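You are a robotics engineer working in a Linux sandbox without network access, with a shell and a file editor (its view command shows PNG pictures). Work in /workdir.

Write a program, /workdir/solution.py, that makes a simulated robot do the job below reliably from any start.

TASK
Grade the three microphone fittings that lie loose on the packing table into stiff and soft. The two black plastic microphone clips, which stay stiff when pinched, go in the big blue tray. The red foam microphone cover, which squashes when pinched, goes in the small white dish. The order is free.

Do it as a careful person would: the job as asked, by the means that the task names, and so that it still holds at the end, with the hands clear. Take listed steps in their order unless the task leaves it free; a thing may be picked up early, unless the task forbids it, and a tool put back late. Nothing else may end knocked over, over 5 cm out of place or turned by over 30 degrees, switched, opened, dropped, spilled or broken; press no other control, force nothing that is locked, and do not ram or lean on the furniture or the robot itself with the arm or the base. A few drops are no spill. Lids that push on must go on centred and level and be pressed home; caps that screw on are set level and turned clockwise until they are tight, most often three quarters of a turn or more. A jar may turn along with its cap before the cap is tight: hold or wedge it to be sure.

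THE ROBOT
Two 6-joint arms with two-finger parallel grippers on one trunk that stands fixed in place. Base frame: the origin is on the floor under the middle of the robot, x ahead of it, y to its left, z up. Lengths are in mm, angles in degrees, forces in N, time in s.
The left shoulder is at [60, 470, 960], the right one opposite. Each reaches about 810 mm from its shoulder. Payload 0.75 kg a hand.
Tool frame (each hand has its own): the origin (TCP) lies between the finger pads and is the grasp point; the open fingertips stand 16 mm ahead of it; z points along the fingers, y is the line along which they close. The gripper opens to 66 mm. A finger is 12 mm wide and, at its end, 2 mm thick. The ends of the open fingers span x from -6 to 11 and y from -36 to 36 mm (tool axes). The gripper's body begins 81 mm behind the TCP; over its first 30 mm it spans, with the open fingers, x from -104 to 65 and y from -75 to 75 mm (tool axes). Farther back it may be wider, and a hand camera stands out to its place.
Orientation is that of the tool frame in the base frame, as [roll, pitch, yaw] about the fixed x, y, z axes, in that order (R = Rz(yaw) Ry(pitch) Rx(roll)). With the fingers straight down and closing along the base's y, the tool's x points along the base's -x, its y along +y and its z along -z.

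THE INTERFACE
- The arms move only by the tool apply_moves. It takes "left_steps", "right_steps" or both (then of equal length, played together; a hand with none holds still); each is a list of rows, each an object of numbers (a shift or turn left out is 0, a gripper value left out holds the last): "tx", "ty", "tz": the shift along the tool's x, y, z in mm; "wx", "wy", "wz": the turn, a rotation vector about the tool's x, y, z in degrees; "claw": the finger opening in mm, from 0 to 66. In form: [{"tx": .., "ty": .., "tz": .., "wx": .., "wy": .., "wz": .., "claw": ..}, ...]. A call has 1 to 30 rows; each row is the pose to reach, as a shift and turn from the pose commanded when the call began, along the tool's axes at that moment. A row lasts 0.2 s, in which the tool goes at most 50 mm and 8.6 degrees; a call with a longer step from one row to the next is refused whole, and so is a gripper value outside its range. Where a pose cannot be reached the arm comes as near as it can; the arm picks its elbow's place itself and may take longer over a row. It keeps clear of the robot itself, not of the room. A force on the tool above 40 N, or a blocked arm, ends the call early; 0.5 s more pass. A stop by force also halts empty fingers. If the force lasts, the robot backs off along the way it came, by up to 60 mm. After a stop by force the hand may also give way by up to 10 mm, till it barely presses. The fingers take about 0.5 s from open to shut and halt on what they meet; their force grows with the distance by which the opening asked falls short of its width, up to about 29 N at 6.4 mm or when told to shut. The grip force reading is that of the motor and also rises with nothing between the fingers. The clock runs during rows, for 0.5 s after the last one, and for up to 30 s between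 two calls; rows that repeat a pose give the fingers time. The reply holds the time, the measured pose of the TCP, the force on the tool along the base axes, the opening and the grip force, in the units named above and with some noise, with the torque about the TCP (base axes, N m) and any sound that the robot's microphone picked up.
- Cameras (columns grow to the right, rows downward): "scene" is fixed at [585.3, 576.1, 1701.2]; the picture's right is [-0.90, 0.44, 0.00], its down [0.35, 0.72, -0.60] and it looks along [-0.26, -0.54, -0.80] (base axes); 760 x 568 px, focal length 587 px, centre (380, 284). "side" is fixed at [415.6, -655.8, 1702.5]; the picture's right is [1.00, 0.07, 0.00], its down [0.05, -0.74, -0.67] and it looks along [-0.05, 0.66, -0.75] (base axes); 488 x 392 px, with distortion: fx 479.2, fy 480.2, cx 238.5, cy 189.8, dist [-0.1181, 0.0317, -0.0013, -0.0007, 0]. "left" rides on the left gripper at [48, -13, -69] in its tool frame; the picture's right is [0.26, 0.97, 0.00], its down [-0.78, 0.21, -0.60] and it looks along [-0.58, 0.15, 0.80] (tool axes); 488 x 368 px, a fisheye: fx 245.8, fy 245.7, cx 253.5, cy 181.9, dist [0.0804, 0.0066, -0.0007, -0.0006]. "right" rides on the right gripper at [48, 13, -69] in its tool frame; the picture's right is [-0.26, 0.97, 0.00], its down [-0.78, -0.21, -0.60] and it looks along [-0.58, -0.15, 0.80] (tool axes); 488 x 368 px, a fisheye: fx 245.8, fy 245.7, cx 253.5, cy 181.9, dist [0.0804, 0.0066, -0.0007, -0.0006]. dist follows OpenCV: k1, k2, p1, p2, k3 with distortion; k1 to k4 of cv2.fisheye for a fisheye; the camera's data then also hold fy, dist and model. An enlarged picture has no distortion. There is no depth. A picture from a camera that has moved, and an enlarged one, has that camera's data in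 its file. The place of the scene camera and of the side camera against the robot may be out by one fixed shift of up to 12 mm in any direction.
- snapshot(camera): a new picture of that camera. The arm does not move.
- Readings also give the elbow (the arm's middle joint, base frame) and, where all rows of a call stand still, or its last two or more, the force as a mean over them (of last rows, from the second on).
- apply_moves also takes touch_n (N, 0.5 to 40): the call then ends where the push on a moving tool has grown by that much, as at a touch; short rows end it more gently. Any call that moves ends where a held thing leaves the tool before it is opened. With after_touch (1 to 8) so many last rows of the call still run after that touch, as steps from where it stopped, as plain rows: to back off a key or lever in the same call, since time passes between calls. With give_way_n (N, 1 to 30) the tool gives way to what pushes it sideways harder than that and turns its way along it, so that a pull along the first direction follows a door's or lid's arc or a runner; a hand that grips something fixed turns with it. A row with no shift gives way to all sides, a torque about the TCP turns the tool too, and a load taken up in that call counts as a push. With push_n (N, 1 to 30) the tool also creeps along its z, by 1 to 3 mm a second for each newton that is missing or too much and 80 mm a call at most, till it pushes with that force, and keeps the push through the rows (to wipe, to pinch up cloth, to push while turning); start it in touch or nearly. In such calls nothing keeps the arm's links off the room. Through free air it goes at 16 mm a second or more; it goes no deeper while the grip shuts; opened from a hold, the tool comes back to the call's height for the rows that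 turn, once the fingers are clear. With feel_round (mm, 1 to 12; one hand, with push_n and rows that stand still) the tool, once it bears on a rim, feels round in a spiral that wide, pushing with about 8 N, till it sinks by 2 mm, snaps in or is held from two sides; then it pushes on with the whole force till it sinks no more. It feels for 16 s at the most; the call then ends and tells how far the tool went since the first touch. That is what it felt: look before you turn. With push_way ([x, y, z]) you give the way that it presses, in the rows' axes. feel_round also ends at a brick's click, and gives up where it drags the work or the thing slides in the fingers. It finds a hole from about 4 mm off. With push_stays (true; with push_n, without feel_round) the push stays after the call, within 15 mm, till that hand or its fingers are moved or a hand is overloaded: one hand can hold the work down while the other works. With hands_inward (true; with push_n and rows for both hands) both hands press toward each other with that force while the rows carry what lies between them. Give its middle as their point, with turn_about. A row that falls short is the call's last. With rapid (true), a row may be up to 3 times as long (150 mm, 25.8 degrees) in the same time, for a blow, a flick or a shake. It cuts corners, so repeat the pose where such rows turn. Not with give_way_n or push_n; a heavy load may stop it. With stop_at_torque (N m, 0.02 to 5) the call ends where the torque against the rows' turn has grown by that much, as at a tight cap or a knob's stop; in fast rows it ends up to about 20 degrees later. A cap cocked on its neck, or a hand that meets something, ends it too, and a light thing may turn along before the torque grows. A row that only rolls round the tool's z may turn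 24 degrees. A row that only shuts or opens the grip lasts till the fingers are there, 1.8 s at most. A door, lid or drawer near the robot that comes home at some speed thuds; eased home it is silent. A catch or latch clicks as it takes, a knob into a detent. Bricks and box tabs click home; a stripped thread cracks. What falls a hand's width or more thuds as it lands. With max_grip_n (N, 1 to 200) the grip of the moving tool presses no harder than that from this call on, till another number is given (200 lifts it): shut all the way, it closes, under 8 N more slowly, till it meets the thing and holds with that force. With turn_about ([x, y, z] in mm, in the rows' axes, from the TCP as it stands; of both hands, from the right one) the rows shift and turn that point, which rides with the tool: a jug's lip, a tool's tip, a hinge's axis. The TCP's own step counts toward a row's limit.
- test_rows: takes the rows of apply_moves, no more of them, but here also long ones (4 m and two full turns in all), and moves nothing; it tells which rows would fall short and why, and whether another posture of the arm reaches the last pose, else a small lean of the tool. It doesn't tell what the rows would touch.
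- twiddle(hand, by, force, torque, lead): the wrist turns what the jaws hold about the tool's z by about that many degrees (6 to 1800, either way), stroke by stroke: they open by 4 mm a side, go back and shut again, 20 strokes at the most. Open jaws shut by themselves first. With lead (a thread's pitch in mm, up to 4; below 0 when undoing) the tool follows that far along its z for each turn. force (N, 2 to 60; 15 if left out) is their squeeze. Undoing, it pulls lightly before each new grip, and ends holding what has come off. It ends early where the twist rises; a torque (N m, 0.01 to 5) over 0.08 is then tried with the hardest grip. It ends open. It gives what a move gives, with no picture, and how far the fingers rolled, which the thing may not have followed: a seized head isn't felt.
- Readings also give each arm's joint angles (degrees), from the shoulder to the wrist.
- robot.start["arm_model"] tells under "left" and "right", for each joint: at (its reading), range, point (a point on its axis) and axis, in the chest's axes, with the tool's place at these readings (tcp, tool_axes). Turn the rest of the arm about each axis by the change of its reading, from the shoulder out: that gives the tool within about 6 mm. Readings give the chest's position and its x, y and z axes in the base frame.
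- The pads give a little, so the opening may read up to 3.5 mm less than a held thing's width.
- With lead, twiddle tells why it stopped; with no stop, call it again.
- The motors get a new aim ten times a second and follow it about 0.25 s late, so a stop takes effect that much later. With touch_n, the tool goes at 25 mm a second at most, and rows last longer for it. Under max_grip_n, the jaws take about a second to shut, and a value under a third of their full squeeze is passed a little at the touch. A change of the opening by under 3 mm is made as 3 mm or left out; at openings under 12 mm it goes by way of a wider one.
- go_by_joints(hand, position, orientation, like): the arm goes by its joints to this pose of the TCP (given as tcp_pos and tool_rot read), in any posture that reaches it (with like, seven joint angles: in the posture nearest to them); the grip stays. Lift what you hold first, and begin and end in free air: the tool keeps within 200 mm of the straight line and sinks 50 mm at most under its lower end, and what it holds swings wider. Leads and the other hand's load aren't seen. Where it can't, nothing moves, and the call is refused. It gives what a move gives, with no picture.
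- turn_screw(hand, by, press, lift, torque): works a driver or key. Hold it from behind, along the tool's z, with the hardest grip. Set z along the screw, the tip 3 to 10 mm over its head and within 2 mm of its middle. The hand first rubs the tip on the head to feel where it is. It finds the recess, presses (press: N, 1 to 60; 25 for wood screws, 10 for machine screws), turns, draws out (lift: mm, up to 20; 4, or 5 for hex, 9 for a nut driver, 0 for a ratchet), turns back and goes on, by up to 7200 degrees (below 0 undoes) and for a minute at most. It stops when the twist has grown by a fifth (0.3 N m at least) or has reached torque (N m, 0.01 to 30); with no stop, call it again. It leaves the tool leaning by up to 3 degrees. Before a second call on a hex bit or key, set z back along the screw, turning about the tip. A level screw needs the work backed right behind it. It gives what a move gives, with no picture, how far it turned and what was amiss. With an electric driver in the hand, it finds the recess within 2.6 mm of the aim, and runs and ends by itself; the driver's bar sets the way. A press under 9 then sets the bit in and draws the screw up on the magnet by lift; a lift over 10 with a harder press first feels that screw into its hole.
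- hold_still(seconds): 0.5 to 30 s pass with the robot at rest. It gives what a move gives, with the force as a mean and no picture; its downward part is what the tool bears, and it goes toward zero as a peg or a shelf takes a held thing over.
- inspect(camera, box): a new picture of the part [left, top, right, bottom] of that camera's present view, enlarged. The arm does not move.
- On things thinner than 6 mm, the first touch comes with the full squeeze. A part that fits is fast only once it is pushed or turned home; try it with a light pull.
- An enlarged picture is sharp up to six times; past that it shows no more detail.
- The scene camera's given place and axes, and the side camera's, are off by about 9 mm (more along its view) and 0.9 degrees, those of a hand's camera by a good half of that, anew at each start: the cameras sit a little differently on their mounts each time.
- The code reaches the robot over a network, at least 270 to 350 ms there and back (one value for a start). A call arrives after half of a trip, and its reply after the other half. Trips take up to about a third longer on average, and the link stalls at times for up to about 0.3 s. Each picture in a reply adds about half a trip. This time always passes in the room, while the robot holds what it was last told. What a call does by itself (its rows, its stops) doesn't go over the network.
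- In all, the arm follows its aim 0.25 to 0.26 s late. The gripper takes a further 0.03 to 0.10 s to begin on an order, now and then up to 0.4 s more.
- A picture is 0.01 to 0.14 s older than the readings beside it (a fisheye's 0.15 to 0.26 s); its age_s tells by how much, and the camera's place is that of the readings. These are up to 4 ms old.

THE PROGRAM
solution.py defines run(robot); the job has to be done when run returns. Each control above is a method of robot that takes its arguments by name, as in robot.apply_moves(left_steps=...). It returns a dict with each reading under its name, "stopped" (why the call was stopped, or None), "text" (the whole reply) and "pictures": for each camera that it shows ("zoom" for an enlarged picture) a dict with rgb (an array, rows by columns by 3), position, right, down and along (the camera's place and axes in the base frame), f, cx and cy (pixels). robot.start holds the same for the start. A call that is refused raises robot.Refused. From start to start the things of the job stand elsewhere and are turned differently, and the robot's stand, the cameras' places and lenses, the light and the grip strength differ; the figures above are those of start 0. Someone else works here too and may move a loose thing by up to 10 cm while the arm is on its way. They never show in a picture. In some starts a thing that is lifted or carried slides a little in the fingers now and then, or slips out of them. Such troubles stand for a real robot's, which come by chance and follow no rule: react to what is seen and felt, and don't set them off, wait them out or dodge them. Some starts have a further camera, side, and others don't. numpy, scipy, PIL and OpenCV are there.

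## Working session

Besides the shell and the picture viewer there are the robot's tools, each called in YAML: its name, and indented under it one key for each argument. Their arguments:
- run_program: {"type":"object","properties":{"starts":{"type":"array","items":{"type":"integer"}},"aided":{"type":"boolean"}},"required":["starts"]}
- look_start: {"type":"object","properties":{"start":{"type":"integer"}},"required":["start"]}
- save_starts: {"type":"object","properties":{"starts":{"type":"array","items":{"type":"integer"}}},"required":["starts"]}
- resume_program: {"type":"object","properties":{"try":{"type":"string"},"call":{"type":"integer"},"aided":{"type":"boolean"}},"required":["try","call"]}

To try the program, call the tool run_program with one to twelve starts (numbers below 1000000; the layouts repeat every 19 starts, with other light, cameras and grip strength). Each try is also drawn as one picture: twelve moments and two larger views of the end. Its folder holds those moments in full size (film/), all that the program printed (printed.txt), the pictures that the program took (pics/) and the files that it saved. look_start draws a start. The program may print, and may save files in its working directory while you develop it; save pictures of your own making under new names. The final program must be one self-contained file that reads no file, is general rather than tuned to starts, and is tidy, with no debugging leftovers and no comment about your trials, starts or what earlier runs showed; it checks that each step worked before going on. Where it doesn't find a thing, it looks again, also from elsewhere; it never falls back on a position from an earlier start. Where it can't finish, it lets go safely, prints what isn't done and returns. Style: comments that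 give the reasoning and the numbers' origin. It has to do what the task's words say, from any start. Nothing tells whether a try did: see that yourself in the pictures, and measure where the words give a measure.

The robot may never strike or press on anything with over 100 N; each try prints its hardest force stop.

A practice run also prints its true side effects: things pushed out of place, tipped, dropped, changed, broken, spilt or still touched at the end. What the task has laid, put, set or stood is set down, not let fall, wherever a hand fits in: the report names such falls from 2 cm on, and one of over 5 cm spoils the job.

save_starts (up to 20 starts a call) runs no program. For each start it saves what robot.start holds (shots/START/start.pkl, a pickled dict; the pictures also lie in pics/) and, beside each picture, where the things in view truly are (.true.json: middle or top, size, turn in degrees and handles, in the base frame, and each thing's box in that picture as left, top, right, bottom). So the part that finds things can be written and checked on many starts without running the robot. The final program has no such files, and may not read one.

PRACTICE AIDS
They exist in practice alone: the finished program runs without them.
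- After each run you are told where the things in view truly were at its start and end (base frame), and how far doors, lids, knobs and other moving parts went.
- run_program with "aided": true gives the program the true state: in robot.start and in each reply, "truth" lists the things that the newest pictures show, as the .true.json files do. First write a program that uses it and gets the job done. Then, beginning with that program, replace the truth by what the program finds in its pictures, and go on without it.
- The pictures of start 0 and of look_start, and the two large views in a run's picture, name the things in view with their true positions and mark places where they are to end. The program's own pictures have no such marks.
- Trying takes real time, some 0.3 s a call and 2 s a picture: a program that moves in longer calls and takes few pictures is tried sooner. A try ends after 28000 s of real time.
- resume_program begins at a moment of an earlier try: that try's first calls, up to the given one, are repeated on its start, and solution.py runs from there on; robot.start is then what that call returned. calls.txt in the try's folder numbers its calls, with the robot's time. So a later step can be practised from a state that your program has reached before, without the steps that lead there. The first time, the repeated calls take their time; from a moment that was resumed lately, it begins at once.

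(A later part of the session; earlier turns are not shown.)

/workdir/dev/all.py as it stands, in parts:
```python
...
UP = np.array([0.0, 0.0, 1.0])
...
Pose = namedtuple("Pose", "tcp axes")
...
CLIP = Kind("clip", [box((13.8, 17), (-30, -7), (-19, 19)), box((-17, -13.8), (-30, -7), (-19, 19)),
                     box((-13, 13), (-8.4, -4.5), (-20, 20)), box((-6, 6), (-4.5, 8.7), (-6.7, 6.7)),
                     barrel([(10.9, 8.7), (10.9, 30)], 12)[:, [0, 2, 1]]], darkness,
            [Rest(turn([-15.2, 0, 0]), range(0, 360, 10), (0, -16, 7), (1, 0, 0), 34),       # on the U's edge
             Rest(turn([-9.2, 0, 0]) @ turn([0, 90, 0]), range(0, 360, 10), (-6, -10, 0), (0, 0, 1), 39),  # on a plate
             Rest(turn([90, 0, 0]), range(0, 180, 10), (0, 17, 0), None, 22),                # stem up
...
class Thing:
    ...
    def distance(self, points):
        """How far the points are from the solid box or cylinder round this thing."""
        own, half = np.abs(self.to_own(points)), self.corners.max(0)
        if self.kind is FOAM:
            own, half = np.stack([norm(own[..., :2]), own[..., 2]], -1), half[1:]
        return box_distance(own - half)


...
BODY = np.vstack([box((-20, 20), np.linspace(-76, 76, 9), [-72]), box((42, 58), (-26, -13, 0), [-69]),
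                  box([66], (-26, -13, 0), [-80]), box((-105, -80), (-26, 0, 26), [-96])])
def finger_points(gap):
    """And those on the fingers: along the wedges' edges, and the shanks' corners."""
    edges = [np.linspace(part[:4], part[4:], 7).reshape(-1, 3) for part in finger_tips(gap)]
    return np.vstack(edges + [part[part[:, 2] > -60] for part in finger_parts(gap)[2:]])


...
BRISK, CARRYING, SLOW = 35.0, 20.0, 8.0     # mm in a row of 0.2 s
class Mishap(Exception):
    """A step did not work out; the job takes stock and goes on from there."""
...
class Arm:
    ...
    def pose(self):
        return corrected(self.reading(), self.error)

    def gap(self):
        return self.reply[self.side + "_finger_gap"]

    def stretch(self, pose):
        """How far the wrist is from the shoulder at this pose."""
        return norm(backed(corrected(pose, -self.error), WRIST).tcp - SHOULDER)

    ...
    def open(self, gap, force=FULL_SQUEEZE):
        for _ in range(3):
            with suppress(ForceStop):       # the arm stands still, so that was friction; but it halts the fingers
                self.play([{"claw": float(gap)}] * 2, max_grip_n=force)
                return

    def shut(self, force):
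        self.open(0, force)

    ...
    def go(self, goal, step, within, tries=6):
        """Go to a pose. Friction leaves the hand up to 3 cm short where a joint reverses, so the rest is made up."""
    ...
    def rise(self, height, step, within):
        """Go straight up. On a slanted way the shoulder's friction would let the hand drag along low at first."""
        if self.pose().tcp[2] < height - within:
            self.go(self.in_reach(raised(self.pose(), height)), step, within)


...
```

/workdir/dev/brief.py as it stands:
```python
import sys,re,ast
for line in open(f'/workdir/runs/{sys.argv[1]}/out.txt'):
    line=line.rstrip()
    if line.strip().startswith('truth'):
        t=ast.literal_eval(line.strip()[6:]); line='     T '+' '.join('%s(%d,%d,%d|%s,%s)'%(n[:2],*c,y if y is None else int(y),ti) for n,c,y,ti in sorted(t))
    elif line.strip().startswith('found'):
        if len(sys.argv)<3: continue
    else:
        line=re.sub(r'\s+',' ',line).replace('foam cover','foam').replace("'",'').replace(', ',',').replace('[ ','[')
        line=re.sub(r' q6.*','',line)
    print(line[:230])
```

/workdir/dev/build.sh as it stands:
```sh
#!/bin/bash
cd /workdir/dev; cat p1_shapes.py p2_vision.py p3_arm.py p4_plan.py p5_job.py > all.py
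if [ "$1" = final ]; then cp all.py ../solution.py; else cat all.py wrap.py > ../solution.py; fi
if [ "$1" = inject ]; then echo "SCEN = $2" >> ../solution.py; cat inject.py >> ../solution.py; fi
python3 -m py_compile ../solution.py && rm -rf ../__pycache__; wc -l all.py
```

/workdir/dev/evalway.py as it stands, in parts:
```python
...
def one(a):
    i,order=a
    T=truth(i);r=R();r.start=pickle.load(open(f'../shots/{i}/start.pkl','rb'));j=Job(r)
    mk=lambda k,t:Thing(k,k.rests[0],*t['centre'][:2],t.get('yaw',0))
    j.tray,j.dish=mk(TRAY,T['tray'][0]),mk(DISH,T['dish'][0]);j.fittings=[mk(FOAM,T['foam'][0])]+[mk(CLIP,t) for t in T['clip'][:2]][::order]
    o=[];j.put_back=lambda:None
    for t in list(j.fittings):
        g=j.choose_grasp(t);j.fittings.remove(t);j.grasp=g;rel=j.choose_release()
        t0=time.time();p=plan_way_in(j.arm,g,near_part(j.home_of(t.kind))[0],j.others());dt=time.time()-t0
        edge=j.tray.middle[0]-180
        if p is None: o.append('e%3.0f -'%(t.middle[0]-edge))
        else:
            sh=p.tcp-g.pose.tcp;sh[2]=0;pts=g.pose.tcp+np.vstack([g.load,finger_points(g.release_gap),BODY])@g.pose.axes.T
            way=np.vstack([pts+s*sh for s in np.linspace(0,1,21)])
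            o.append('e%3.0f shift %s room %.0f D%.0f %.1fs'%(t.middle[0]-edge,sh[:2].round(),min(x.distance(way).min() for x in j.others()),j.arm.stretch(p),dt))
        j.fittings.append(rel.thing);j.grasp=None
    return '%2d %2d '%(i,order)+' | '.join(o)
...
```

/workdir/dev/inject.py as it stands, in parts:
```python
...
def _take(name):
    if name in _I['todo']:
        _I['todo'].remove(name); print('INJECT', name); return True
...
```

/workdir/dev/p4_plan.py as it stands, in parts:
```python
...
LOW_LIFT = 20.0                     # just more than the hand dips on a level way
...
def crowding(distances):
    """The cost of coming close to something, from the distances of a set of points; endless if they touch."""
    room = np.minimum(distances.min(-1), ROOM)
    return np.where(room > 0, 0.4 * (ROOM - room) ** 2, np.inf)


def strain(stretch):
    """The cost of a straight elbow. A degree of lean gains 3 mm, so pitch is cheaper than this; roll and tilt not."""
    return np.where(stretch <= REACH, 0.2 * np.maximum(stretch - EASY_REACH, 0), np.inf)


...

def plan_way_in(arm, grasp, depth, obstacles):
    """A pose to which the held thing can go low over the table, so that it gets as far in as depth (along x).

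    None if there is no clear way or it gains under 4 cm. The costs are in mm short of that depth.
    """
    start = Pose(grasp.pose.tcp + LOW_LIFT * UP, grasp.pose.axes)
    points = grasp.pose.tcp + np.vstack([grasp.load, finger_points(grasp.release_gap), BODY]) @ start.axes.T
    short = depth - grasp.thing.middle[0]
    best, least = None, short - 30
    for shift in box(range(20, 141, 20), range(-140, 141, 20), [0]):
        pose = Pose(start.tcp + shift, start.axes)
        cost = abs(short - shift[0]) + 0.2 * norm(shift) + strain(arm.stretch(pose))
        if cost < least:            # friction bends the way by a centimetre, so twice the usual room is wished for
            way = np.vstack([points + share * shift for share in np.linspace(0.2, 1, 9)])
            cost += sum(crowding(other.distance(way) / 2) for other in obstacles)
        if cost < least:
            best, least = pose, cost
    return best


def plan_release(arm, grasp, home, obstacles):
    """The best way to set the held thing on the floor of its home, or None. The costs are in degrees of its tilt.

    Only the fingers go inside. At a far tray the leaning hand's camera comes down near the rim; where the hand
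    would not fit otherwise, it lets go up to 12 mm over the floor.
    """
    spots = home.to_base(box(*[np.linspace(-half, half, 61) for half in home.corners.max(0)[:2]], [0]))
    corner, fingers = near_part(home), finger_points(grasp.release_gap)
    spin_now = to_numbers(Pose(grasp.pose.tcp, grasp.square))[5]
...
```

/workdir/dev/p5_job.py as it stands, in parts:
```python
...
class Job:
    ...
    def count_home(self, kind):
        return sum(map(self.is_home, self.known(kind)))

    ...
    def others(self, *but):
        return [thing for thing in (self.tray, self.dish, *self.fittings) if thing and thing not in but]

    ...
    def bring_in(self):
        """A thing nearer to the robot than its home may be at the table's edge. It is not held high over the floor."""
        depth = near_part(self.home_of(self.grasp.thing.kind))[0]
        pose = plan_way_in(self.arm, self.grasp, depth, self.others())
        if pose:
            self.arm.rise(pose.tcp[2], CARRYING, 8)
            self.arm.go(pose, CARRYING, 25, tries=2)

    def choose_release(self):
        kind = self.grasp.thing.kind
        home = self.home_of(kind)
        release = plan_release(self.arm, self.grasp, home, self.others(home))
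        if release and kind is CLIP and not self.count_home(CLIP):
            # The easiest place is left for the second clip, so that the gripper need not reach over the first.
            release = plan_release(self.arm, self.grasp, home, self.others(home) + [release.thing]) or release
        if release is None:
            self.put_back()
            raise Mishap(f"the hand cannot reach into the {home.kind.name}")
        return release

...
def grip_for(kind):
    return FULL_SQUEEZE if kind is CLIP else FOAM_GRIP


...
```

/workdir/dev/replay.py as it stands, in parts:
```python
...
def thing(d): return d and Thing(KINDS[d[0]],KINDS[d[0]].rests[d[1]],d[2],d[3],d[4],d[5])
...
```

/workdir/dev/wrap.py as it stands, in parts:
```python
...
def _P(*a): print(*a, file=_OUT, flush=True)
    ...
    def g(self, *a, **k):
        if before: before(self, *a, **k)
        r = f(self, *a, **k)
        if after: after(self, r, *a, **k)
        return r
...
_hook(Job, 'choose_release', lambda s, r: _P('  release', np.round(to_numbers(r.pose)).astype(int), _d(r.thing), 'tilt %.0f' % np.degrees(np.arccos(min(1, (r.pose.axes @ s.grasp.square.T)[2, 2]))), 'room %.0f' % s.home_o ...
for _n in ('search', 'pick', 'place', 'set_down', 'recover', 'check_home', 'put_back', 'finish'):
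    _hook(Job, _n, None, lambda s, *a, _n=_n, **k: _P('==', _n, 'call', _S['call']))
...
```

```bash
cd /workdir/dev; python3 - <<'E'
import re
s=open('p4_plan.py').read()
a=s.index('def plan_way_in'); b=s.index('def plan_release')
s=s[:a]+'''def plan_way_in(arm, grasp, depth, obstacles):
    """Poses that take the held thing low over the table, aside if something is in the way, and in to x = depth.

    There are none if no way is clear or it would gain under 4 cm. The costs are in mm short of that depth.
    """
    tcp, axes = grasp.pose
    points = tcp + np.vstack([grasp.load, finger_points(grasp.release_gap), BODY]) @ axes.T
    short = depth - grasp.thing.middle[0]
    best, least = [], short - 30
    for inward, aside in product(range(20, 141, 20), range(-120, 121, 20)):
        shifts = np.array([[0, 0, 0], [inward / 4, aside, 0], [inward, aside, 0]])
        poses = [Pose(tcp + shift + LOW_LIFT * UP, axes) for shift in shifts[1 if aside else 2:]]
        cost = abs(short - inward) + 0.2 * (inward + abs(aside)) + sum(strain(arm.stretch(pose)) for pose in poses)
        if cost < least:            # friction bends the way by a centimetre, so twice the usual room is wished for
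            way = (np.linspace(shifts[:2], shifts[1:], 8)[2:].reshape(-1, 1, 3) + points).reshape(-1, 3)
            cost += sum(crowding(other.distance(way) / 2) for other in obstacles)
        if cost < least:
            best, least = poses, cost
    return best


'''+s[b:]
open('p4_plan.py','w').write(s)
s=open('p5_job.py').read()
old=s[s.index('        pose = plan_way_in('):s.index('    def choose_release')]
s=s.replace(old,'''        for pose in plan_way_in(self.arm, self.grasp, depth, self.others()):
            self.arm.rise(pose.tcp[2], CARRYING, 8)
            self.arm.go(pose, CARRYING, 15, tries=2)

''')
open('p5_job.py','w').write(s)
s=open('evalway.py').read()
a=s.index("        if p is None"); b=s.index("        j.fittings.append(rel")
s=s[:a]+'''        if not p: o.append('e%3.0f -'%(t.middle[0]-edge))
        else:
            sh=[np.zeros(3)]+[(q.tcp-g.pose.tcp)*[1,1,0] for q in p];pts=g.pose.tcp+np.vstack([g.load,finger_points(g.release_gap),BODY])@g.pose.axes.T
            way=np.vstack([pts+s for a,b in zip(sh,sh[1:]) for s in np.linspace(a,b,21)])
            o.append('e%3.0f shift %s room %.0f D%.0f %.1fs'%(t.middle[0]-edge,[s[:2].round().tolist() for s in sh[1:]],min(x.distance(way).min() for x in j.others()),j.arm.stretch(p[-1]),dt))
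'''+s[b:]
open('evalway.py','w').write(s)
E
./build.sh; python3 evalway.py | grep shift
```

```text
1298 all.py
 0  1 e130 - | e 68 shift [[15.0, 80.0], [60.0, 80.0]] room 26 D413 0.0s | e178 -
 0 -1 e130 - | e178 - | e 68 shift [[60.0, 0.0]] room 66 D459 0.0s
 2  1 e130 - | e 73 shift [[60.0, 0.0]] room 31 D494 0.0s | e225 -
 2 -1 e130 - | e225 - | e 73 shift [[60.0, 0.0]] room 60 D494 0.0s
 4  1 e130 - | e 91 shift [[40.0, 0.0]] room 40 D480 0.0s | e300 -
 4 -1 e130 - | e300 - | e 91 shift [[40.0, 0.0]] room 40 D480 0.0s
 6  1 e130 - | e 15 shift [[120.0, 0.0]] room 34 D493 0.0s | e244 -
 6 -1 e130 - | e244 - | e 15 shift [[120.0, 0.0]] room 34 D493 0.0s
 8  1 e130 - | e 35 shift [[100.0, 0.0]] room 30 D469 0.0s | e249 -
 8 -1 e130 - | e249 - | e 35 shift [[100.0, 0.0]] room 30 D469 0.0s
 9  1 e130 - | e 25 shift [[25.0, 100.0], [100.0, 100.0]] room 12 D551 0.0s | e277 -
 9 -1 e130 - | e277 - | e 25 shift [[25.0, 100.0], [100.0, 100.0]] room 12 D551 0.0s
10  1 e130 - | e 38 shift [[100.0, 0.0]] room 59 D477 0.0s | e281 -
10 -1 e130 - | e281 - | e 38 shift [[100.0, 0.0]] room 59 D477 0.0s
14  1 e130 - | e 22 shift [[120.0, 0.0]] room 43 D498 0.0s | e193 -
14 -1 e130 - | e193 - | e 22 shift [[120.0, 0.0]] room 45 D498 0.0s
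15  1 e130 - | e 78 shift [[15.0, 40.0], [60.0, 40.0]] room 25 D461 0.0s | e210 -
15 -1 e130 - | e210 - | e 78 shift [[60.0, 0.0]] room 25 D488 0.0s
18  1 e130 - | e 90 shift [[40.0, 0.0]] room 46 D455 0.0s | e286 -
18 -1 e130 - | e286 - | e 90 shift [[40.0, 0.0]] room 46 D455 0.0s
```

```bash
cd /workdir/dev; cat >> inject.py <<'E'
_sd = Job.set_down
def _s(self, release):
    if _take('fall ' + self.grasp.thing.kind.name[:4]):
        self.arm.open(66); self.arm.shut(grip_for(self.grasp.thing.kind)); _P('   empty gap', self.arm.gap())
        raise Mishap('it fell')
    _sd(self, release)
Job.set_down = _s
E
sed -i "s/for _n in ('search', 'pick',/for _n in ('bring_in', 'search', 'pick',/" wrap.py
./build.sh inject "['fall clip', 'fall foam']"
```

```text
1298 all.py
```

run_program:
  starts: [9,6,14,0]
  aided: true

```text
start 9: the program ran to its end; ended at 224 s after 117 calls; force stops 0; side effects: none; picture: runs/025_start9/film.png
truly, at the start (base frame, mm): microphone clip middle [315.0, -12.0, 878.0], turned -34.0 degrees; outgoing mail tray top [470.0, -160.0, 863.0], turned 90.0 degrees; microphone clip middle [567.0, 96.0, 878.0], turned -44.0 degrees; foam windscreen middle [420.0, 170.0, 895.0]; pick dish top [420.0, 310.0, 863.0], turned 90.0 degrees; pick dish middle [420.0, 310.0, 867.0], turned 90.0 degrees; outgoing mail tray middle [470.0, -160.0, 885.0], turned 90.0 degrees; postal scale power key middle [657.0, 190.0, 893.0], slid to -0.0 (shut 0.0, open 3.0); rubber stamp middle [415.0, -380.0, 896.0], turned -90.0 degrees; postal scale tare key middle [657.0, 30.0, 893.0], slid to -0.0 (shut 0.0, open 3.0)
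truly, at the end (base frame, mm): microphone clip middle [515.0, -152.0, 881.0], turned 24.0 degrees; outgoing mail tray top [470.0, -160.0, 863.0], turned 90.0 degrees; microphone clip middle [427.0, -91.0, 881.0], turned -142.0 degrees; foam windscreen middle [423.0, 308.0, 898.0]; pick dish top [420.0, 310.0, 863.0], turned 90.0 degrees; rubber stamp middle [415.0, -480.0, 896.0], turned -90.0 degrees; rubber stamp middle [415.0, -380.0, 896.0], turned -90.0 degrees; print transfer middle [385.0, 650.0, 860.0], its own corners [[335.0, 715.0, 860.0], [335.0, 585.0, 860.0], [435.0, 585.0, 860.0], [435.0, 715.0, 860.0]], 100% lying open; sealer timer knob middle [556.0, 578.0, 885.0], turned to 0.0 degrees (shut 0.0, open 270.0); pick dish middle [420.0, 310.0, 867.0], turned 90.0 degrees; ink pad middle [585.0, -410.0, 868.0], turned -90.0 degrees; outgoing mail tray middle [470.0, -160.0, 885.0], turned 90.0 degrees; sealer arm middle [714.0, 560.0, 992.0], turned to -0.0 degrees (shut 0.0, open 22.0)
truly, parts that move: postal scale power key slides from 0 (shut) to 3 (open) mm: -0 at the start, -0 to -0 on the way, -0 at the end; postal scale tare key slides from 0 (shut) to 3 (open) mm: -0 at the start, -0 to -0 on the way, -0 at the end; sealer timer knob turns from 0 (shut) to 270 (open) degrees: 0 at the start, 0 to 0 on the way, 0 at the end; sealer arm turns from 0 (shut) to 22 (open) degrees: -0 at the start, -0 to -0 on the way, -0 at the end; postage print key slides from 0 (shut) to 3 (open) mm: -0 at the start, -0 to -0 on the way, -0 at the end; scale pan slides from 0 (shut) to 10 (open) mm: 0.6 at the start, 0.6 to 0.6 on the way, 0.6 at the end
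The foam cover, 60 mm wide, pinches to 6 mm: soft.
INJECT fall foam
Trying again, as it fell.
The foam cover, 60 mm wide, pinches to 6 mm: soft.
The clip, 34 mm wide, pinches to 33 mm: stiff.
INJECT fall clip
Trying again, as it fell.
Trying again, as the fingers cannot get at the clip.
The clip, 34 mm wide, pinches to 34 mm: stiff.
Done: 1 of 1 foam cover(s) in the white dish.
Done: 2 of 2 clip(s) in the blue tray.

start 6: the program ran to its end; ended at 228 s after 123 calls; force stops 0; side effects: none; picture: runs/025_start6/film.png
truly, at the start (base frame, mm): microphone clip middle [355.0, 101.0, 878.0], turned 40.0 degrees; outgoing mail tray top [520.0, -110.0, 863.0], turned 90.0 degrees; microphone clip middle [584.0, 157.0, 878.0], turned -97.0 degrees; foam windscreen middle [470.0, 220.0, 895.0]; pick dish top [470.0, 360.0, 863.0], turned 90.0 degrees; pick dish middle [470.0, 360.0, 867.0], turned 90.0 degrees; outgoing mail tray middle [520.0, -110.0, 885.0], turned 90.0 degrees; postal scale power key middle [707.0, 240.0, 893.0], slid to -0.0 (shut 0.0, open 3.0); rubber stamp middle [465.0, -330.0, 896.0], turned -90.0 degrees; sealer timer knob middle [606.0, 628.0, 885.0], turned to 0.0 degrees (shut 0.0, open 270.0)
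truly, at the end (base frame, mm): microphone clip middle [550.0, -61.0, 879.0], turned -93.0 degrees; outgoing mail tray top [520.0, -110.0, 863.0], turned 90.0 degrees; microphone clip middle [486.0, -47.0, 881.0], turned -140.0 degrees; foam windscreen middle [472.0, 358.0, 898.0]; pick dish top [470.0, 360.0, 863.0], turned 90.0 degrees; rubber stamp middle [465.0, -430.0, 896.0], turned -90.0 degrees; rubber stamp middle [465.0, -330.0, 896.0], turned -90.0 degrees; print transfer middle [435.0, 700.0, 860.0], its own corners [[385.0, 765.0, 860.0], [385.0, 635.0, 860.0], [485.0, 635.0, 860.0], [485.0, 765.0, 860.0]], 100% lying open; pick dish middle [470.0, 360.0, 867.0], turned 90.0 degrees; sealer timer knob middle [606.0, 628.0, 885.0], turned to 0.0 degrees (shut 0.0, open 270.0); ink pad middle [635.0, -360.0, 868.0], turned -90.0 degrees
truly, parts that move: postal scale power key slides from 0 (shut) to 3 (open) mm: -0 at the start, -0 to -0 on the way, -0 at the end; sealer timer knob turns from 0 (shut) to 270 (open) degrees: 0 at the start, 0 to 0 on the way, 0 at the end; postal scale tare key slides from 0 (shut) to 3 (open) mm: -0 at the start, -0 to -0 on the way, -0 at the end; postage print key slides from 0 (shut) to 3 (open) mm: -0 at the start, -0 to -0 on the way, -0 at the end; sealer arm turns from 0 (shut) to 22 (open) degrees: -0 at the start, -0 to -0 on the way, -0 at the end; scale pan slides from 0 (shut) to 10 (open) mm: 0.6 at the start, 0.6 to 0.6 on the way, 0.6 at the end
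The foam cover, 60 mm wide, pinches to 6 mm: soft.
INJECT fall foam
Trying again, as it fell.
The foam cover, 60 mm wide, pinches to 5 mm: soft.
The clip, 34 mm wide, pinches to 33 mm: stiff.
INJECT fall clip
Trying again, as it fell.
Trying again, as the fingers cannot get at the clip.
The clip, 34 mm wide, pinches to 33 mm: stiff.
Done: 1 of 1 foam cover(s) in the white dish.
Done: 2 of 2 clip(s) in the blue tray.

start 14: the program ran to its end; ended at 267 s after 133 calls; force stops 0; side effects: none; picture: runs/025_start14/film.png
truly, at the start (base frame, mm): microphone clip middle [312.0, 139.0, 878.0], turned -62.0 degrees; outgoing mail tray top [470.0, -110.0, 863.0], turned 90.0 degrees; microphone clip middle [483.0, 233.0, 878.0], turned 171.0 degrees; foam windscreen middle [420.0, 220.0, 895.0]; pick dish top [420.0, 360.0, 863.0], turned 90.0 degrees; pick dish middle [420.0, 360.0, 867.0], turned 90.0 degrees; outgoing mail tray middle [470.0, -110.0, 885.0], turned 90.0 degrees; rubber stamp middle [415.0, -330.0, 896.0], turned -90.0 degrees; postal scale power key middle [657.0, 240.0, 893.0], slid to -0.0 (shut 0.0, open 3.0); postal scale tare key middle [657.0, 80.0, 893.0], slid to -0.0 (shut 0.0, open 3.0); rubber stamp middle [415.0, -430.0, 896.0], turned -90.0 degrees
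truly, at the end (base frame, mm): microphone clip middle [508.0, -40.0, 879.0], turned 63.0 degrees; outgoing mail tray top [470.0, -110.0, 863.0], turned 90.0 degrees; microphone clip middle [428.0, -37.0, 881.0], turned -142.0 degrees; foam windscreen middle [413.0, 363.0, 898.0]; pick dish top [420.0, 360.0, 863.0], turned 90.0 degrees; rubber stamp middle [415.0, -430.0, 896.0], turned -90.0 degrees; rubber stamp middle [415.0, -330.0, 896.0], turned -90.0 degrees; pick dish middle [420.0, 360.0, 867.0], turned 90.0 degrees; print transfer middle [385.0, 700.0, 860.0], its own corners [[335.0, 765.0, 860.0], [335.0, 635.0, 860.0], [435.0, 635.0, 860.0], [435.0, 765.0, 860.0]], 100% lying open; sealer timer knob middle [556.0, 628.0, 885.0], turned to 0.0 degrees (shut 0.0, open 270.0); ink pad middle [585.0, -360.0, 868.0], turned -90.0 degrees; sealer arm middle [714.0, 610.0, 992.0], turned to -0.0 degrees (shut 0.0, open 22.0)
truly, parts that move: postal scale power key slides from 0 (shut) to 3 (open) mm: -0 at the start, -0 to -0 on the way, -0 at the end; postal scale tare key slides from 0 (shut) to 3 (open) mm: -0 at the start, -0 to -0 on the way, -0 at the end; sealer arm turns from 0 (shut) to 22 (open) degrees: -0 at the start, -0 to -0 on the way, -0 at the end; postage print key slides from 0 (shut) to 3 (open) mm: -0 at the start, -0 to -0 on the way, -0 at the end; sealer timer knob turns from 0 (shut) to 270 (open) degrees: 0 at the start, 0 to 0 on the way, 0 at the end; scale pan slides from 0 (shut) to 10 (open) mm: 0.6 at the start, 0.6 to 0.6 on the way, 0.6 at the end
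The foam cover, 60 mm wide, pinches to 7 mm: soft.
INJECT fall foam
Trying again, as it fell.
The foam cover, 60 mm wide, pinches to 7 mm: soft.
The clip, 34 mm wide, pinches to 33 mm: stiff.
INJECT fall clip
Trying again, as it fell.
The clip, 34 mm wide, pinches to 33 mm: stiff.
Trying again, as the clip is no longer where it was.
Done: 1 of 1 foam cover(s) in the white dish.
Done: 2 of 2 clip(s) in the blue tray.

start 0: the program ran to its end; ended at 226 s after 115 calls; force stops 0; side effects: none; picture: runs/025_start0/film.png
truly, at the start (base frame, mm): microphone clip middle [358.0, 135.0, 878.0], turned 39.0 degrees; outgoing mail tray top [470.0, -110.0, 863.0], turned 90.0 degrees; microphone clip middle [468.0, 144.0, 878.0], turned 103.0 degrees; foam windscreen middle [420.0, 220.0, 895.0]; pick dish top [420.0, 360.0, 863.0], turned 90.0 degrees; pick dish middle [420.0, 360.0, 867.0], turned 90.0 degrees; rubber stamp middle [415.0, -430.0, 896.0], turned -90.0 degrees; rubber stamp middle [415.0, -330.0, 896.0], turned -90.0 degrees; postal scale power key middle [657.0, 240.0, 893.0], slid to -0.0 (shut 0.0, open 3.0); ink pad middle [585.0, -360.0, 868.0], turned -90.0 degrees; postal scale tare key middle [657.0, 80.0, 893.0], slid to -0.0 (shut 0.0, open 3.0); outgoing mail tray middle [470.0, -110.0, 885.0], turned 90.0 degrees
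truly, at the end (base frame, mm): microphone clip middle [455.0, -61.0, 879.0], turned 20.0 degrees; outgoing mail tray top [470.0, -110.0, 863.0], turned 90.0 degrees; microphone clip middle [406.0, -11.0, 881.0], turned 36.0 degrees; foam windscreen middle [419.0, 363.0, 898.0]; pick dish top [420.0, 360.0, 863.0], turned 90.0 degrees; rubber stamp middle [415.0, -430.0, 896.0], turned -90.0 degrees; rubber stamp middle [415.0, -330.0, 896.0], turned -90.0 degrees; pick dish middle [420.0, 360.0, 867.0], turned 90.0 degrees; print transfer middle [385.0, 700.0, 860.0], its own corners [[335.0, 765.0, 860.0], [335.0, 635.0, 860.0], [435.0, 635.0, 860.0], [435.0, 765.0, 860.0]], 100% lying open; sealer timer knob middle [556.0, 628.0, 885.0], turned to 0.0 degrees (shut 0.0, open 270.0); ink pad middle [585.0, -360.0, 868.0], turned -90.0 degrees; sealer arm middle [714.0, 610.0, 992.0], turned to -0.0 degrees (shut 0.0, open 22.0)
truly, parts that move: postal scale power key slides from 0 (shut) to 3 (open) mm: -0 at the start, -0 to -0 on the way, -0 at the end; postal scale tare key slides from 0 (shut) to 3 (open) mm: -0 at the start, -0 to -0 on the way, -0 at the end; sealer timer knob turns from 0 (shut) to 270 (open) degrees: 0 at the start, 0 to 0 on the way, 0 at the end; sealer arm turns from 0 (shut) to 22 (open) degrees: -0 at the start, -0 to -0 on the way, -0 at the end; postage print key slides from 0 (shut) to 3 (open) mm: -0 at the start, -0 to -0 on the way, -0 at the end; scale pan slides from 0 (shut) to 10 (open) mm: 0.6 at the start, 0.6 to 0.6 on the way, 0.6 at the end
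The foam cover, 60 mm wide, pinches to 5 mm: soft.
INJECT fall foam
Trying again, as it fell.
The foam cover, 60 mm wide, pinches to 8 mm: soft.
The clip, 34 mm wide, pinches to 33 mm: stiff.
INJECT fall clip
Trying again, as it fell.
The clip, 34 mm wide, pinches to 33 mm: stiff.
Trying again, as the fingers cannot get at the clip.
Done: 1 of 1 foam cover(s) in the white dish.
Done: 2 of 2 clip(s) in the blue tray.
```

```bash
cd /workdir/dev; cat >> inject.py <<'E'
_sd2 = Job.set_down
def _s2(self, release):
    if self.count_home(CLIP) == 1 and self.grasp.thing.kind is CLIP and _take('fall last'):
        self.arm.open(66); self.settled.append(release.thing); self.grasp = None
        raise Mishap('it fell')
    _sd2(self, release)
Job.set_down = _s2
E
./build.sh inject "['fall last']"; python3 brief.py 025_start9 | grep -v "^     T" | awk '/bring_in/{n++} n==3' | head -32; for r in 14 0; do echo; python3 brief.py 025_start$r | awk '/INJECT fall clip/{n++} n>=1' | grep -A1 "LOOK\|PRINT\|==" | grep -v "glide\|^--\|call [0-9]* (" | cut -c1-250 | tail -22; done
```

```text
1298 all.py
== bring_in call 68
 glide 69 [304 -24 920 -10 6 -121] D 551 miss [-0.7 1.1 -10.2] 0.7deg F 9 gap 33.2
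 glide 70 [304 -24 920 -10 6 -121] D 551 miss [-0.1 0.6 -5.5] 0.8deg F 10 gap 33.2
 glide 71 [335 76 920 -10 6 -121] D 490 miss [0.2 -2.9 -1.5] 0.5deg F 20 gap 33.2
 glide 72 [425 76 920 -10 6 -121] D 550 miss [-2.1 1.8 16.9] 1.9deg F 22 gap 33.2
 glide 73 [425 76 920 -10 6 -121] D 550 miss [1.8 0.7 0.2] 0.1deg F 22 gap 33.2
== place call 73
 release [473 -66 913 -24 -20 -41] (clip,0,467.0,-64.0,49,0.0) tilt 20 room 11
 glide 74 [427 76 979 -10 6 -121] D 571 miss [1.2 -0.5 -7. ] 0.6deg F 21 gap 33.2
 glide 75 [473 -66 979 -32 -26 -41] D 570 miss [-1.2 1.2 5.7] 0.3deg F 19 gap 33.2
LOOK 15 call 76 err [-0.9 1.8 -2.2] (474.6,-163.3,92,0.95,0.41) (423.8,311.1,92,0.99) [(clip,0,572.1,102.5,-42,1.04),(foam,0,426.1,309.5,-5,0.98)]
 release [477 -70 914 -27 -18 -57] (clip,0,474.0,-65.2,33,0.0) tilt 20 room 13
 glide 77 [477 -70 979 -36 -24 -57] D 571 miss [-1.1 -1.7 -0.4] 0.4deg F 8 gap 33.2
PRINT INJECT fall clip
 call 78 ({claw: 66.0},{max_grip_n: 200}) gap 66.0 F 0.1 {}
 call 79 ({claw: 0.0},{max_grip_n: 200}) gap 0.0 F 25.4 {}
 empty gap 0.0
PRINT Trying again,as it fell.
== recover call 79
 call 80 ({claw: 0.0},{max_grip_n: 200}) gap 0.0 F 25.9 {}
 call 81 ({claw: 66.0},{max_grip_n: 200}) gap 66.0 F 0.1 {}
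 glide 82 [477 -72 1008 -38 -26 -57] D 571 miss [1.4 -0.4 -26.3] 2.2deg F 21 gap 66.0
 glide 83 [477 -72 1008 -38 -26 -57] D 571 miss [1.2 0.4 -3.5] 0.4deg F 9 gap 66.0
 glide 84 [420 22 1056 -19 -15 -52] D 567 miss [-2.5 -1. 5.9] 1.1deg F 7 gap 66.0
LOOK 16 call 85 err [0.3 1.8 -1.7] (475.8,-156.6,92,1.0,0.74) (423.8,311.1,92,0.99) [(foam,0,426.1,309.5,-5,0.98),(clip,0,525.4,-153.8,27,0.95),(clip,0,564.8,104.7,-42,0.89)]
== pick call 85
PRINT Trying again,as the fingers cannot get at the clip.
== recover call 85
 call 86 ({claw: 66.0},{max_grip_n: 200}) gap 66.0 F 0.2 {}
 glide 87 [387 81 1075 -9 -7 -51] D 559 miss [2.3 -2.9 3.9] 1.0deg F 25 gap 66.0
LOOK 17 call 88 err [1.7 2. -1.9] (481.0,-155.7,92,0.98,0.7) (423.8,311.1,92,0.99) [(foam,0,426.1,309.5,-5,0.98),(clip,0,570.1,105.5,-43,0.92),(clip,0,530.2,-153.9,27,0.86)]
== pick call 88

== check_home call 108
LOOK 20 call 111 err [2.1 -1.6 2.3] (466.5,-115.0,89,1.0,0.72) (419.2,366.8,88,0.51) [(foam,0,414.0,368.6,-2,0.96),(clip,0,428.2,-45.2,-144,0.87),(clip,1,509.6,-48.6,151,0.82)]
     T fo(413,363,898|None,None) mi(428,-37,881|-142,15) mi(508,-40,879|63,90) ou(470,-110,885|90,0) pi(420,360,867|90,0)
== pick call 111
 grasp [512 -35 892 -23 -18 63] roll 27 twist 112 room -25
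LOOK 21 call 115 err [1.9 -1.3 2.2] (465.9,-111.6,88,1.0,0.26) (419.2,366.8,88,0.51) [(foam,0,414.0,368.6,-2,0.96),(clip,0,425.6,-37.2,-144,0.78),(clip,1,507.1,-42.8,150,0.77)]
     T fo(413,363,898|None,None) mi(428,-37,881|-142,15) mi(508,-40,879|63,90) ou(470,-110,885|90,0) pi(420,360,867|90,0)
LOOK 22 call 120 err [4.2 -1.6 2.4] (463.6,-112.8,88,0.98,0.59) (419.2,366.8,88,0.51) [(foam,0,414.0,368.6,-2,0.96),(clip,0,423.2,-38.4,-144,0.0),(clip,1,503.5,-45.1,150,0.72)]
     T fo(413,363,898|None,None) mi(428,-37,881|-142,15) mi(508,-40,879|63,90) ou(470,-110,885|90,0) pi(420,360,867|90,0)
LOOK 23 call 123 err [4.1 -1.3 2.6] (461.4,-110.8,89,0.91,0.39) (419.2,366.8,88,0.51) [(foam,0,414.0,368.6,-2,0.96),(clip,0,421.1,-36.4,-144,0.0)]
     T fo(413,363,898|None,None) mi(428,-37,881|-142,15) mi(508,-40,879|63,90) ou(470,-110,885|90,0)
PRINT Trying again,as the clip is no longer where it was.
== recover call 123
LOOK 24 call 129 err [3.5 -1.5 2.4] (465.2,-113.9,88,0.97,0.67) (419.2,366.8,88,0.51) [(foam,0,414.0,368.6,-2,0.96),(clip,1,508.4,-48.5,150,0.83),(clip,0,425.8,-43.2,-144,0.76)]
     T fo(413,363,898|None,None) mi(428,-37,881|-142,15) mi(508,-40,879|63,90) ou(470,-110,885|90,0) pi(420,360,867|90,0)
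== check_home call 129
LOOK 25 call 132 err [3.5 -1.5 2.4] (465.2,-113.9,88,0.97,0.12) (414.8,362.7,88,0.96) [(clip,1,508.4,-48.5,150,0.83),(clip,0,425.8,-43.2,-144,0.76),(foam,0,409.2,366.0,-2,0.97)]
     T fo(413,363,898|None,None) mi(428,-37,881|-142,15) mi(508,-40,879|63,90) pi(420,360,867|90,0)
== finish call 132
PRINT Done: 1 of 1 foam(s) in the white dish.
PRINT Done: 2 of 2 clip(s) in the blue tray.
cpu 62

PRINT The clip,34 mm wide,pinches to 33 mm: stiff.
== bring_in call 93
== place call 93
 release [432 -23 903 -19 -8 -68] (clip,0,426.8,-11.8,22,0.0) tilt 0 room 11
LOOK 18 call 98 err [4.7 -1.7 -0.6] (476.8,-108.9,91,0.95,0.45) (426.8,371.0,90,0.53) [(foam,0,426.2,371.6,6,0.97),(clip,1,462.2,-62.9,-69,0.0)]
     T fo(419,363,898|None,None) mi(422,-14,961|22,22) mi(455,-61,879|20,90) ou(470,-110,885|90,0) pi(420,360,867|90,0)
== set_down call 99
== check_home call 105
LOOK 19 call 108 err [9.7 -1.6 -1.3] (491.0,-100.7,91,0.86,0.84) (426.8,371.0,90,0.53) [(foam,0,426.2,371.6,6,0.97),(clip,1,472.8,-55.9,-69,0.91),(clip,0,420.9,-5.7,37,0.76)]
     T fo(419,363,898|None,None) mi(406,-11,881|36,15) mi(455,-61,879|20,90) ou(470,-110,885|90,0) pi(420,360,867|90,0)
== pick call 108
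PRINT Trying again,as the fingers cannot get at the clip.
== recover call 108
LOOK 20 call 111 err [4.2 -3. 0.1] (480.4,-103.8,91,1.0,0.66) (426.8,371.0,90,0.53) [(foam,0,426.2,371.6,6,0.97),(clip,1,468.5,-60.4,-68,0.83),(clip,0,416.4,-8.0,38,0.69)]
     T fo(419,363,898|None,None) mi(406,-11,881|36,15) mi(455,-61,879|20,90) ou(470,-110,885|90,0) pi(420,360,867|90,0)
== check_home call 111
LOOK 21 call 114 err [4.2 -3. 0.1] (480.4,-103.8,91,1.0,0.17) (415.2,361.2,91,0.99) [(clip,1,468.5,-60.4,-68,0.83),(clip,0,416.4,-8.0,38,0.69),(foam,0,415.8,363.7,5,0.97)]
     T fo(419,363,898|None,None) mi(406,-11,881|36,15) mi(455,-61,879|20,90) pi(420,360,867|90,0)
== finish call 114
PRINT Done: 1 of 1 foam(s) in the white dish.
PRINT Done: 2 of 2 clip(s) in the blue tray.
cpu 55
```

run_program:
  starts: [12]
  aided: true

```text
start 12: the program ran to its end; ended at 164 s after 82 calls; force stops 0; side effects: none; picture: runs/026_start12/film.png
truly, at the start (base frame, mm): microphone clip middle [414.0, 137.0, 878.0], turned -95.0 degrees; outgoing mail tray top [470.0, -110.0, 863.0], turned 90.0 degrees; microphone clip middle [505.0, 168.0, 878.0], turned -49.0 degrees; foam windscreen middle [420.0, 220.0, 895.0]; pick dish top [420.0, 360.0, 863.0], turned 90.0 degrees; outgoing mail tray middle [470.0, -110.0, 885.0], turned 90.0 degrees; pick dish middle [420.0, 360.0, 867.0], turned 90.0 degrees; rubber stamp middle [415.0, -330.0, 896.0], turned -90.0 degrees; postal scale power key middle [657.0, 240.0, 893.0], slid to -0.0 (shut 0.0, open 3.0); postal scale tare key middle [657.0, 80.0, 893.0], slid to -0.0 (shut 0.0, open 3.0)
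truly, at the end (base frame, mm): microphone clip middle [461.0, -91.0, 881.0], turned -146.0 degrees; outgoing mail tray top [470.0, -110.0, 863.0], turned 90.0 degrees; microphone clip middle [478.0, -19.0, 881.0], turned -177.0 degrees; foam windscreen middle [426.0, 360.0, 898.0]; pick dish top [420.0, 360.0, 863.0], turned 90.0 degrees; rubber stamp middle [415.0, -430.0, 896.0], turned -90.0 degrees; rubber stamp middle [415.0, -330.0, 896.0], turned -90.0 degrees; print transfer middle [385.0, 700.0, 860.0], its own corners [[335.0, 765.0, 860.0], [335.0, 635.0, 860.0], [435.0, 635.0, 860.0], [435.0, 765.0, 860.0]], 100% lying open; pick dish middle [420.0, 360.0, 867.0], turned 90.0 degrees; sealer timer knob middle [556.0, 628.0, 885.0], turned to 0.0 degrees (shut 0.0, open 270.0); ink pad middle [585.0, -360.0, 868.0], turned -90.0 degrees; sealer arm middle [714.0, 610.0, 992.0], turned to -0.0 degrees (shut 0.0, open 22.0)
truly, parts that move: postal scale power key slides from 0 (shut) to 3 (open) mm: -0 at the start, -0 to -0 on the way, -0 at the end; postal scale tare key slides from 0 (shut) to 3 (open) mm: -0 at the start, -0 to -0 on the way, -0 at the end; sealer timer knob turns from 0 (shut) to 270 (open) degrees: 0 at the start, 0 to 0 on the way, 0 at the end; sealer arm turns from 0 (shut) to 22 (open) degrees: -0 at the start, -0 to -0 on the way, -0 at the end; postage print key slides from 0 (shut) to 3 (open) mm: -0 at the start, -0 to -0 on the way, -0 at the end; scale pan slides from 0 (shut) to 10 (open) mm: 0.6 at the start, 0.6 to 0.6 on the way, 0.6 at the end
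The foam cover, 60 mm wide, pinches to 7 mm: soft.
The clip, 34 mm wide, pinches to 33 mm: stiff.
The clip, 34 mm wide, pinches to 33 mm: stiff.
INJECT fall last
Trying again, as it fell.
Done: 1 of 1 foam cover(s) in the white dish.
Done: 2 of 2 clip(s) in the blue tray.
```

```bash
cd /workdir/dev; ./build.sh inject "['drop foam', 'drop clip', 'drop clip']"
```

```text
1298 all.py
```

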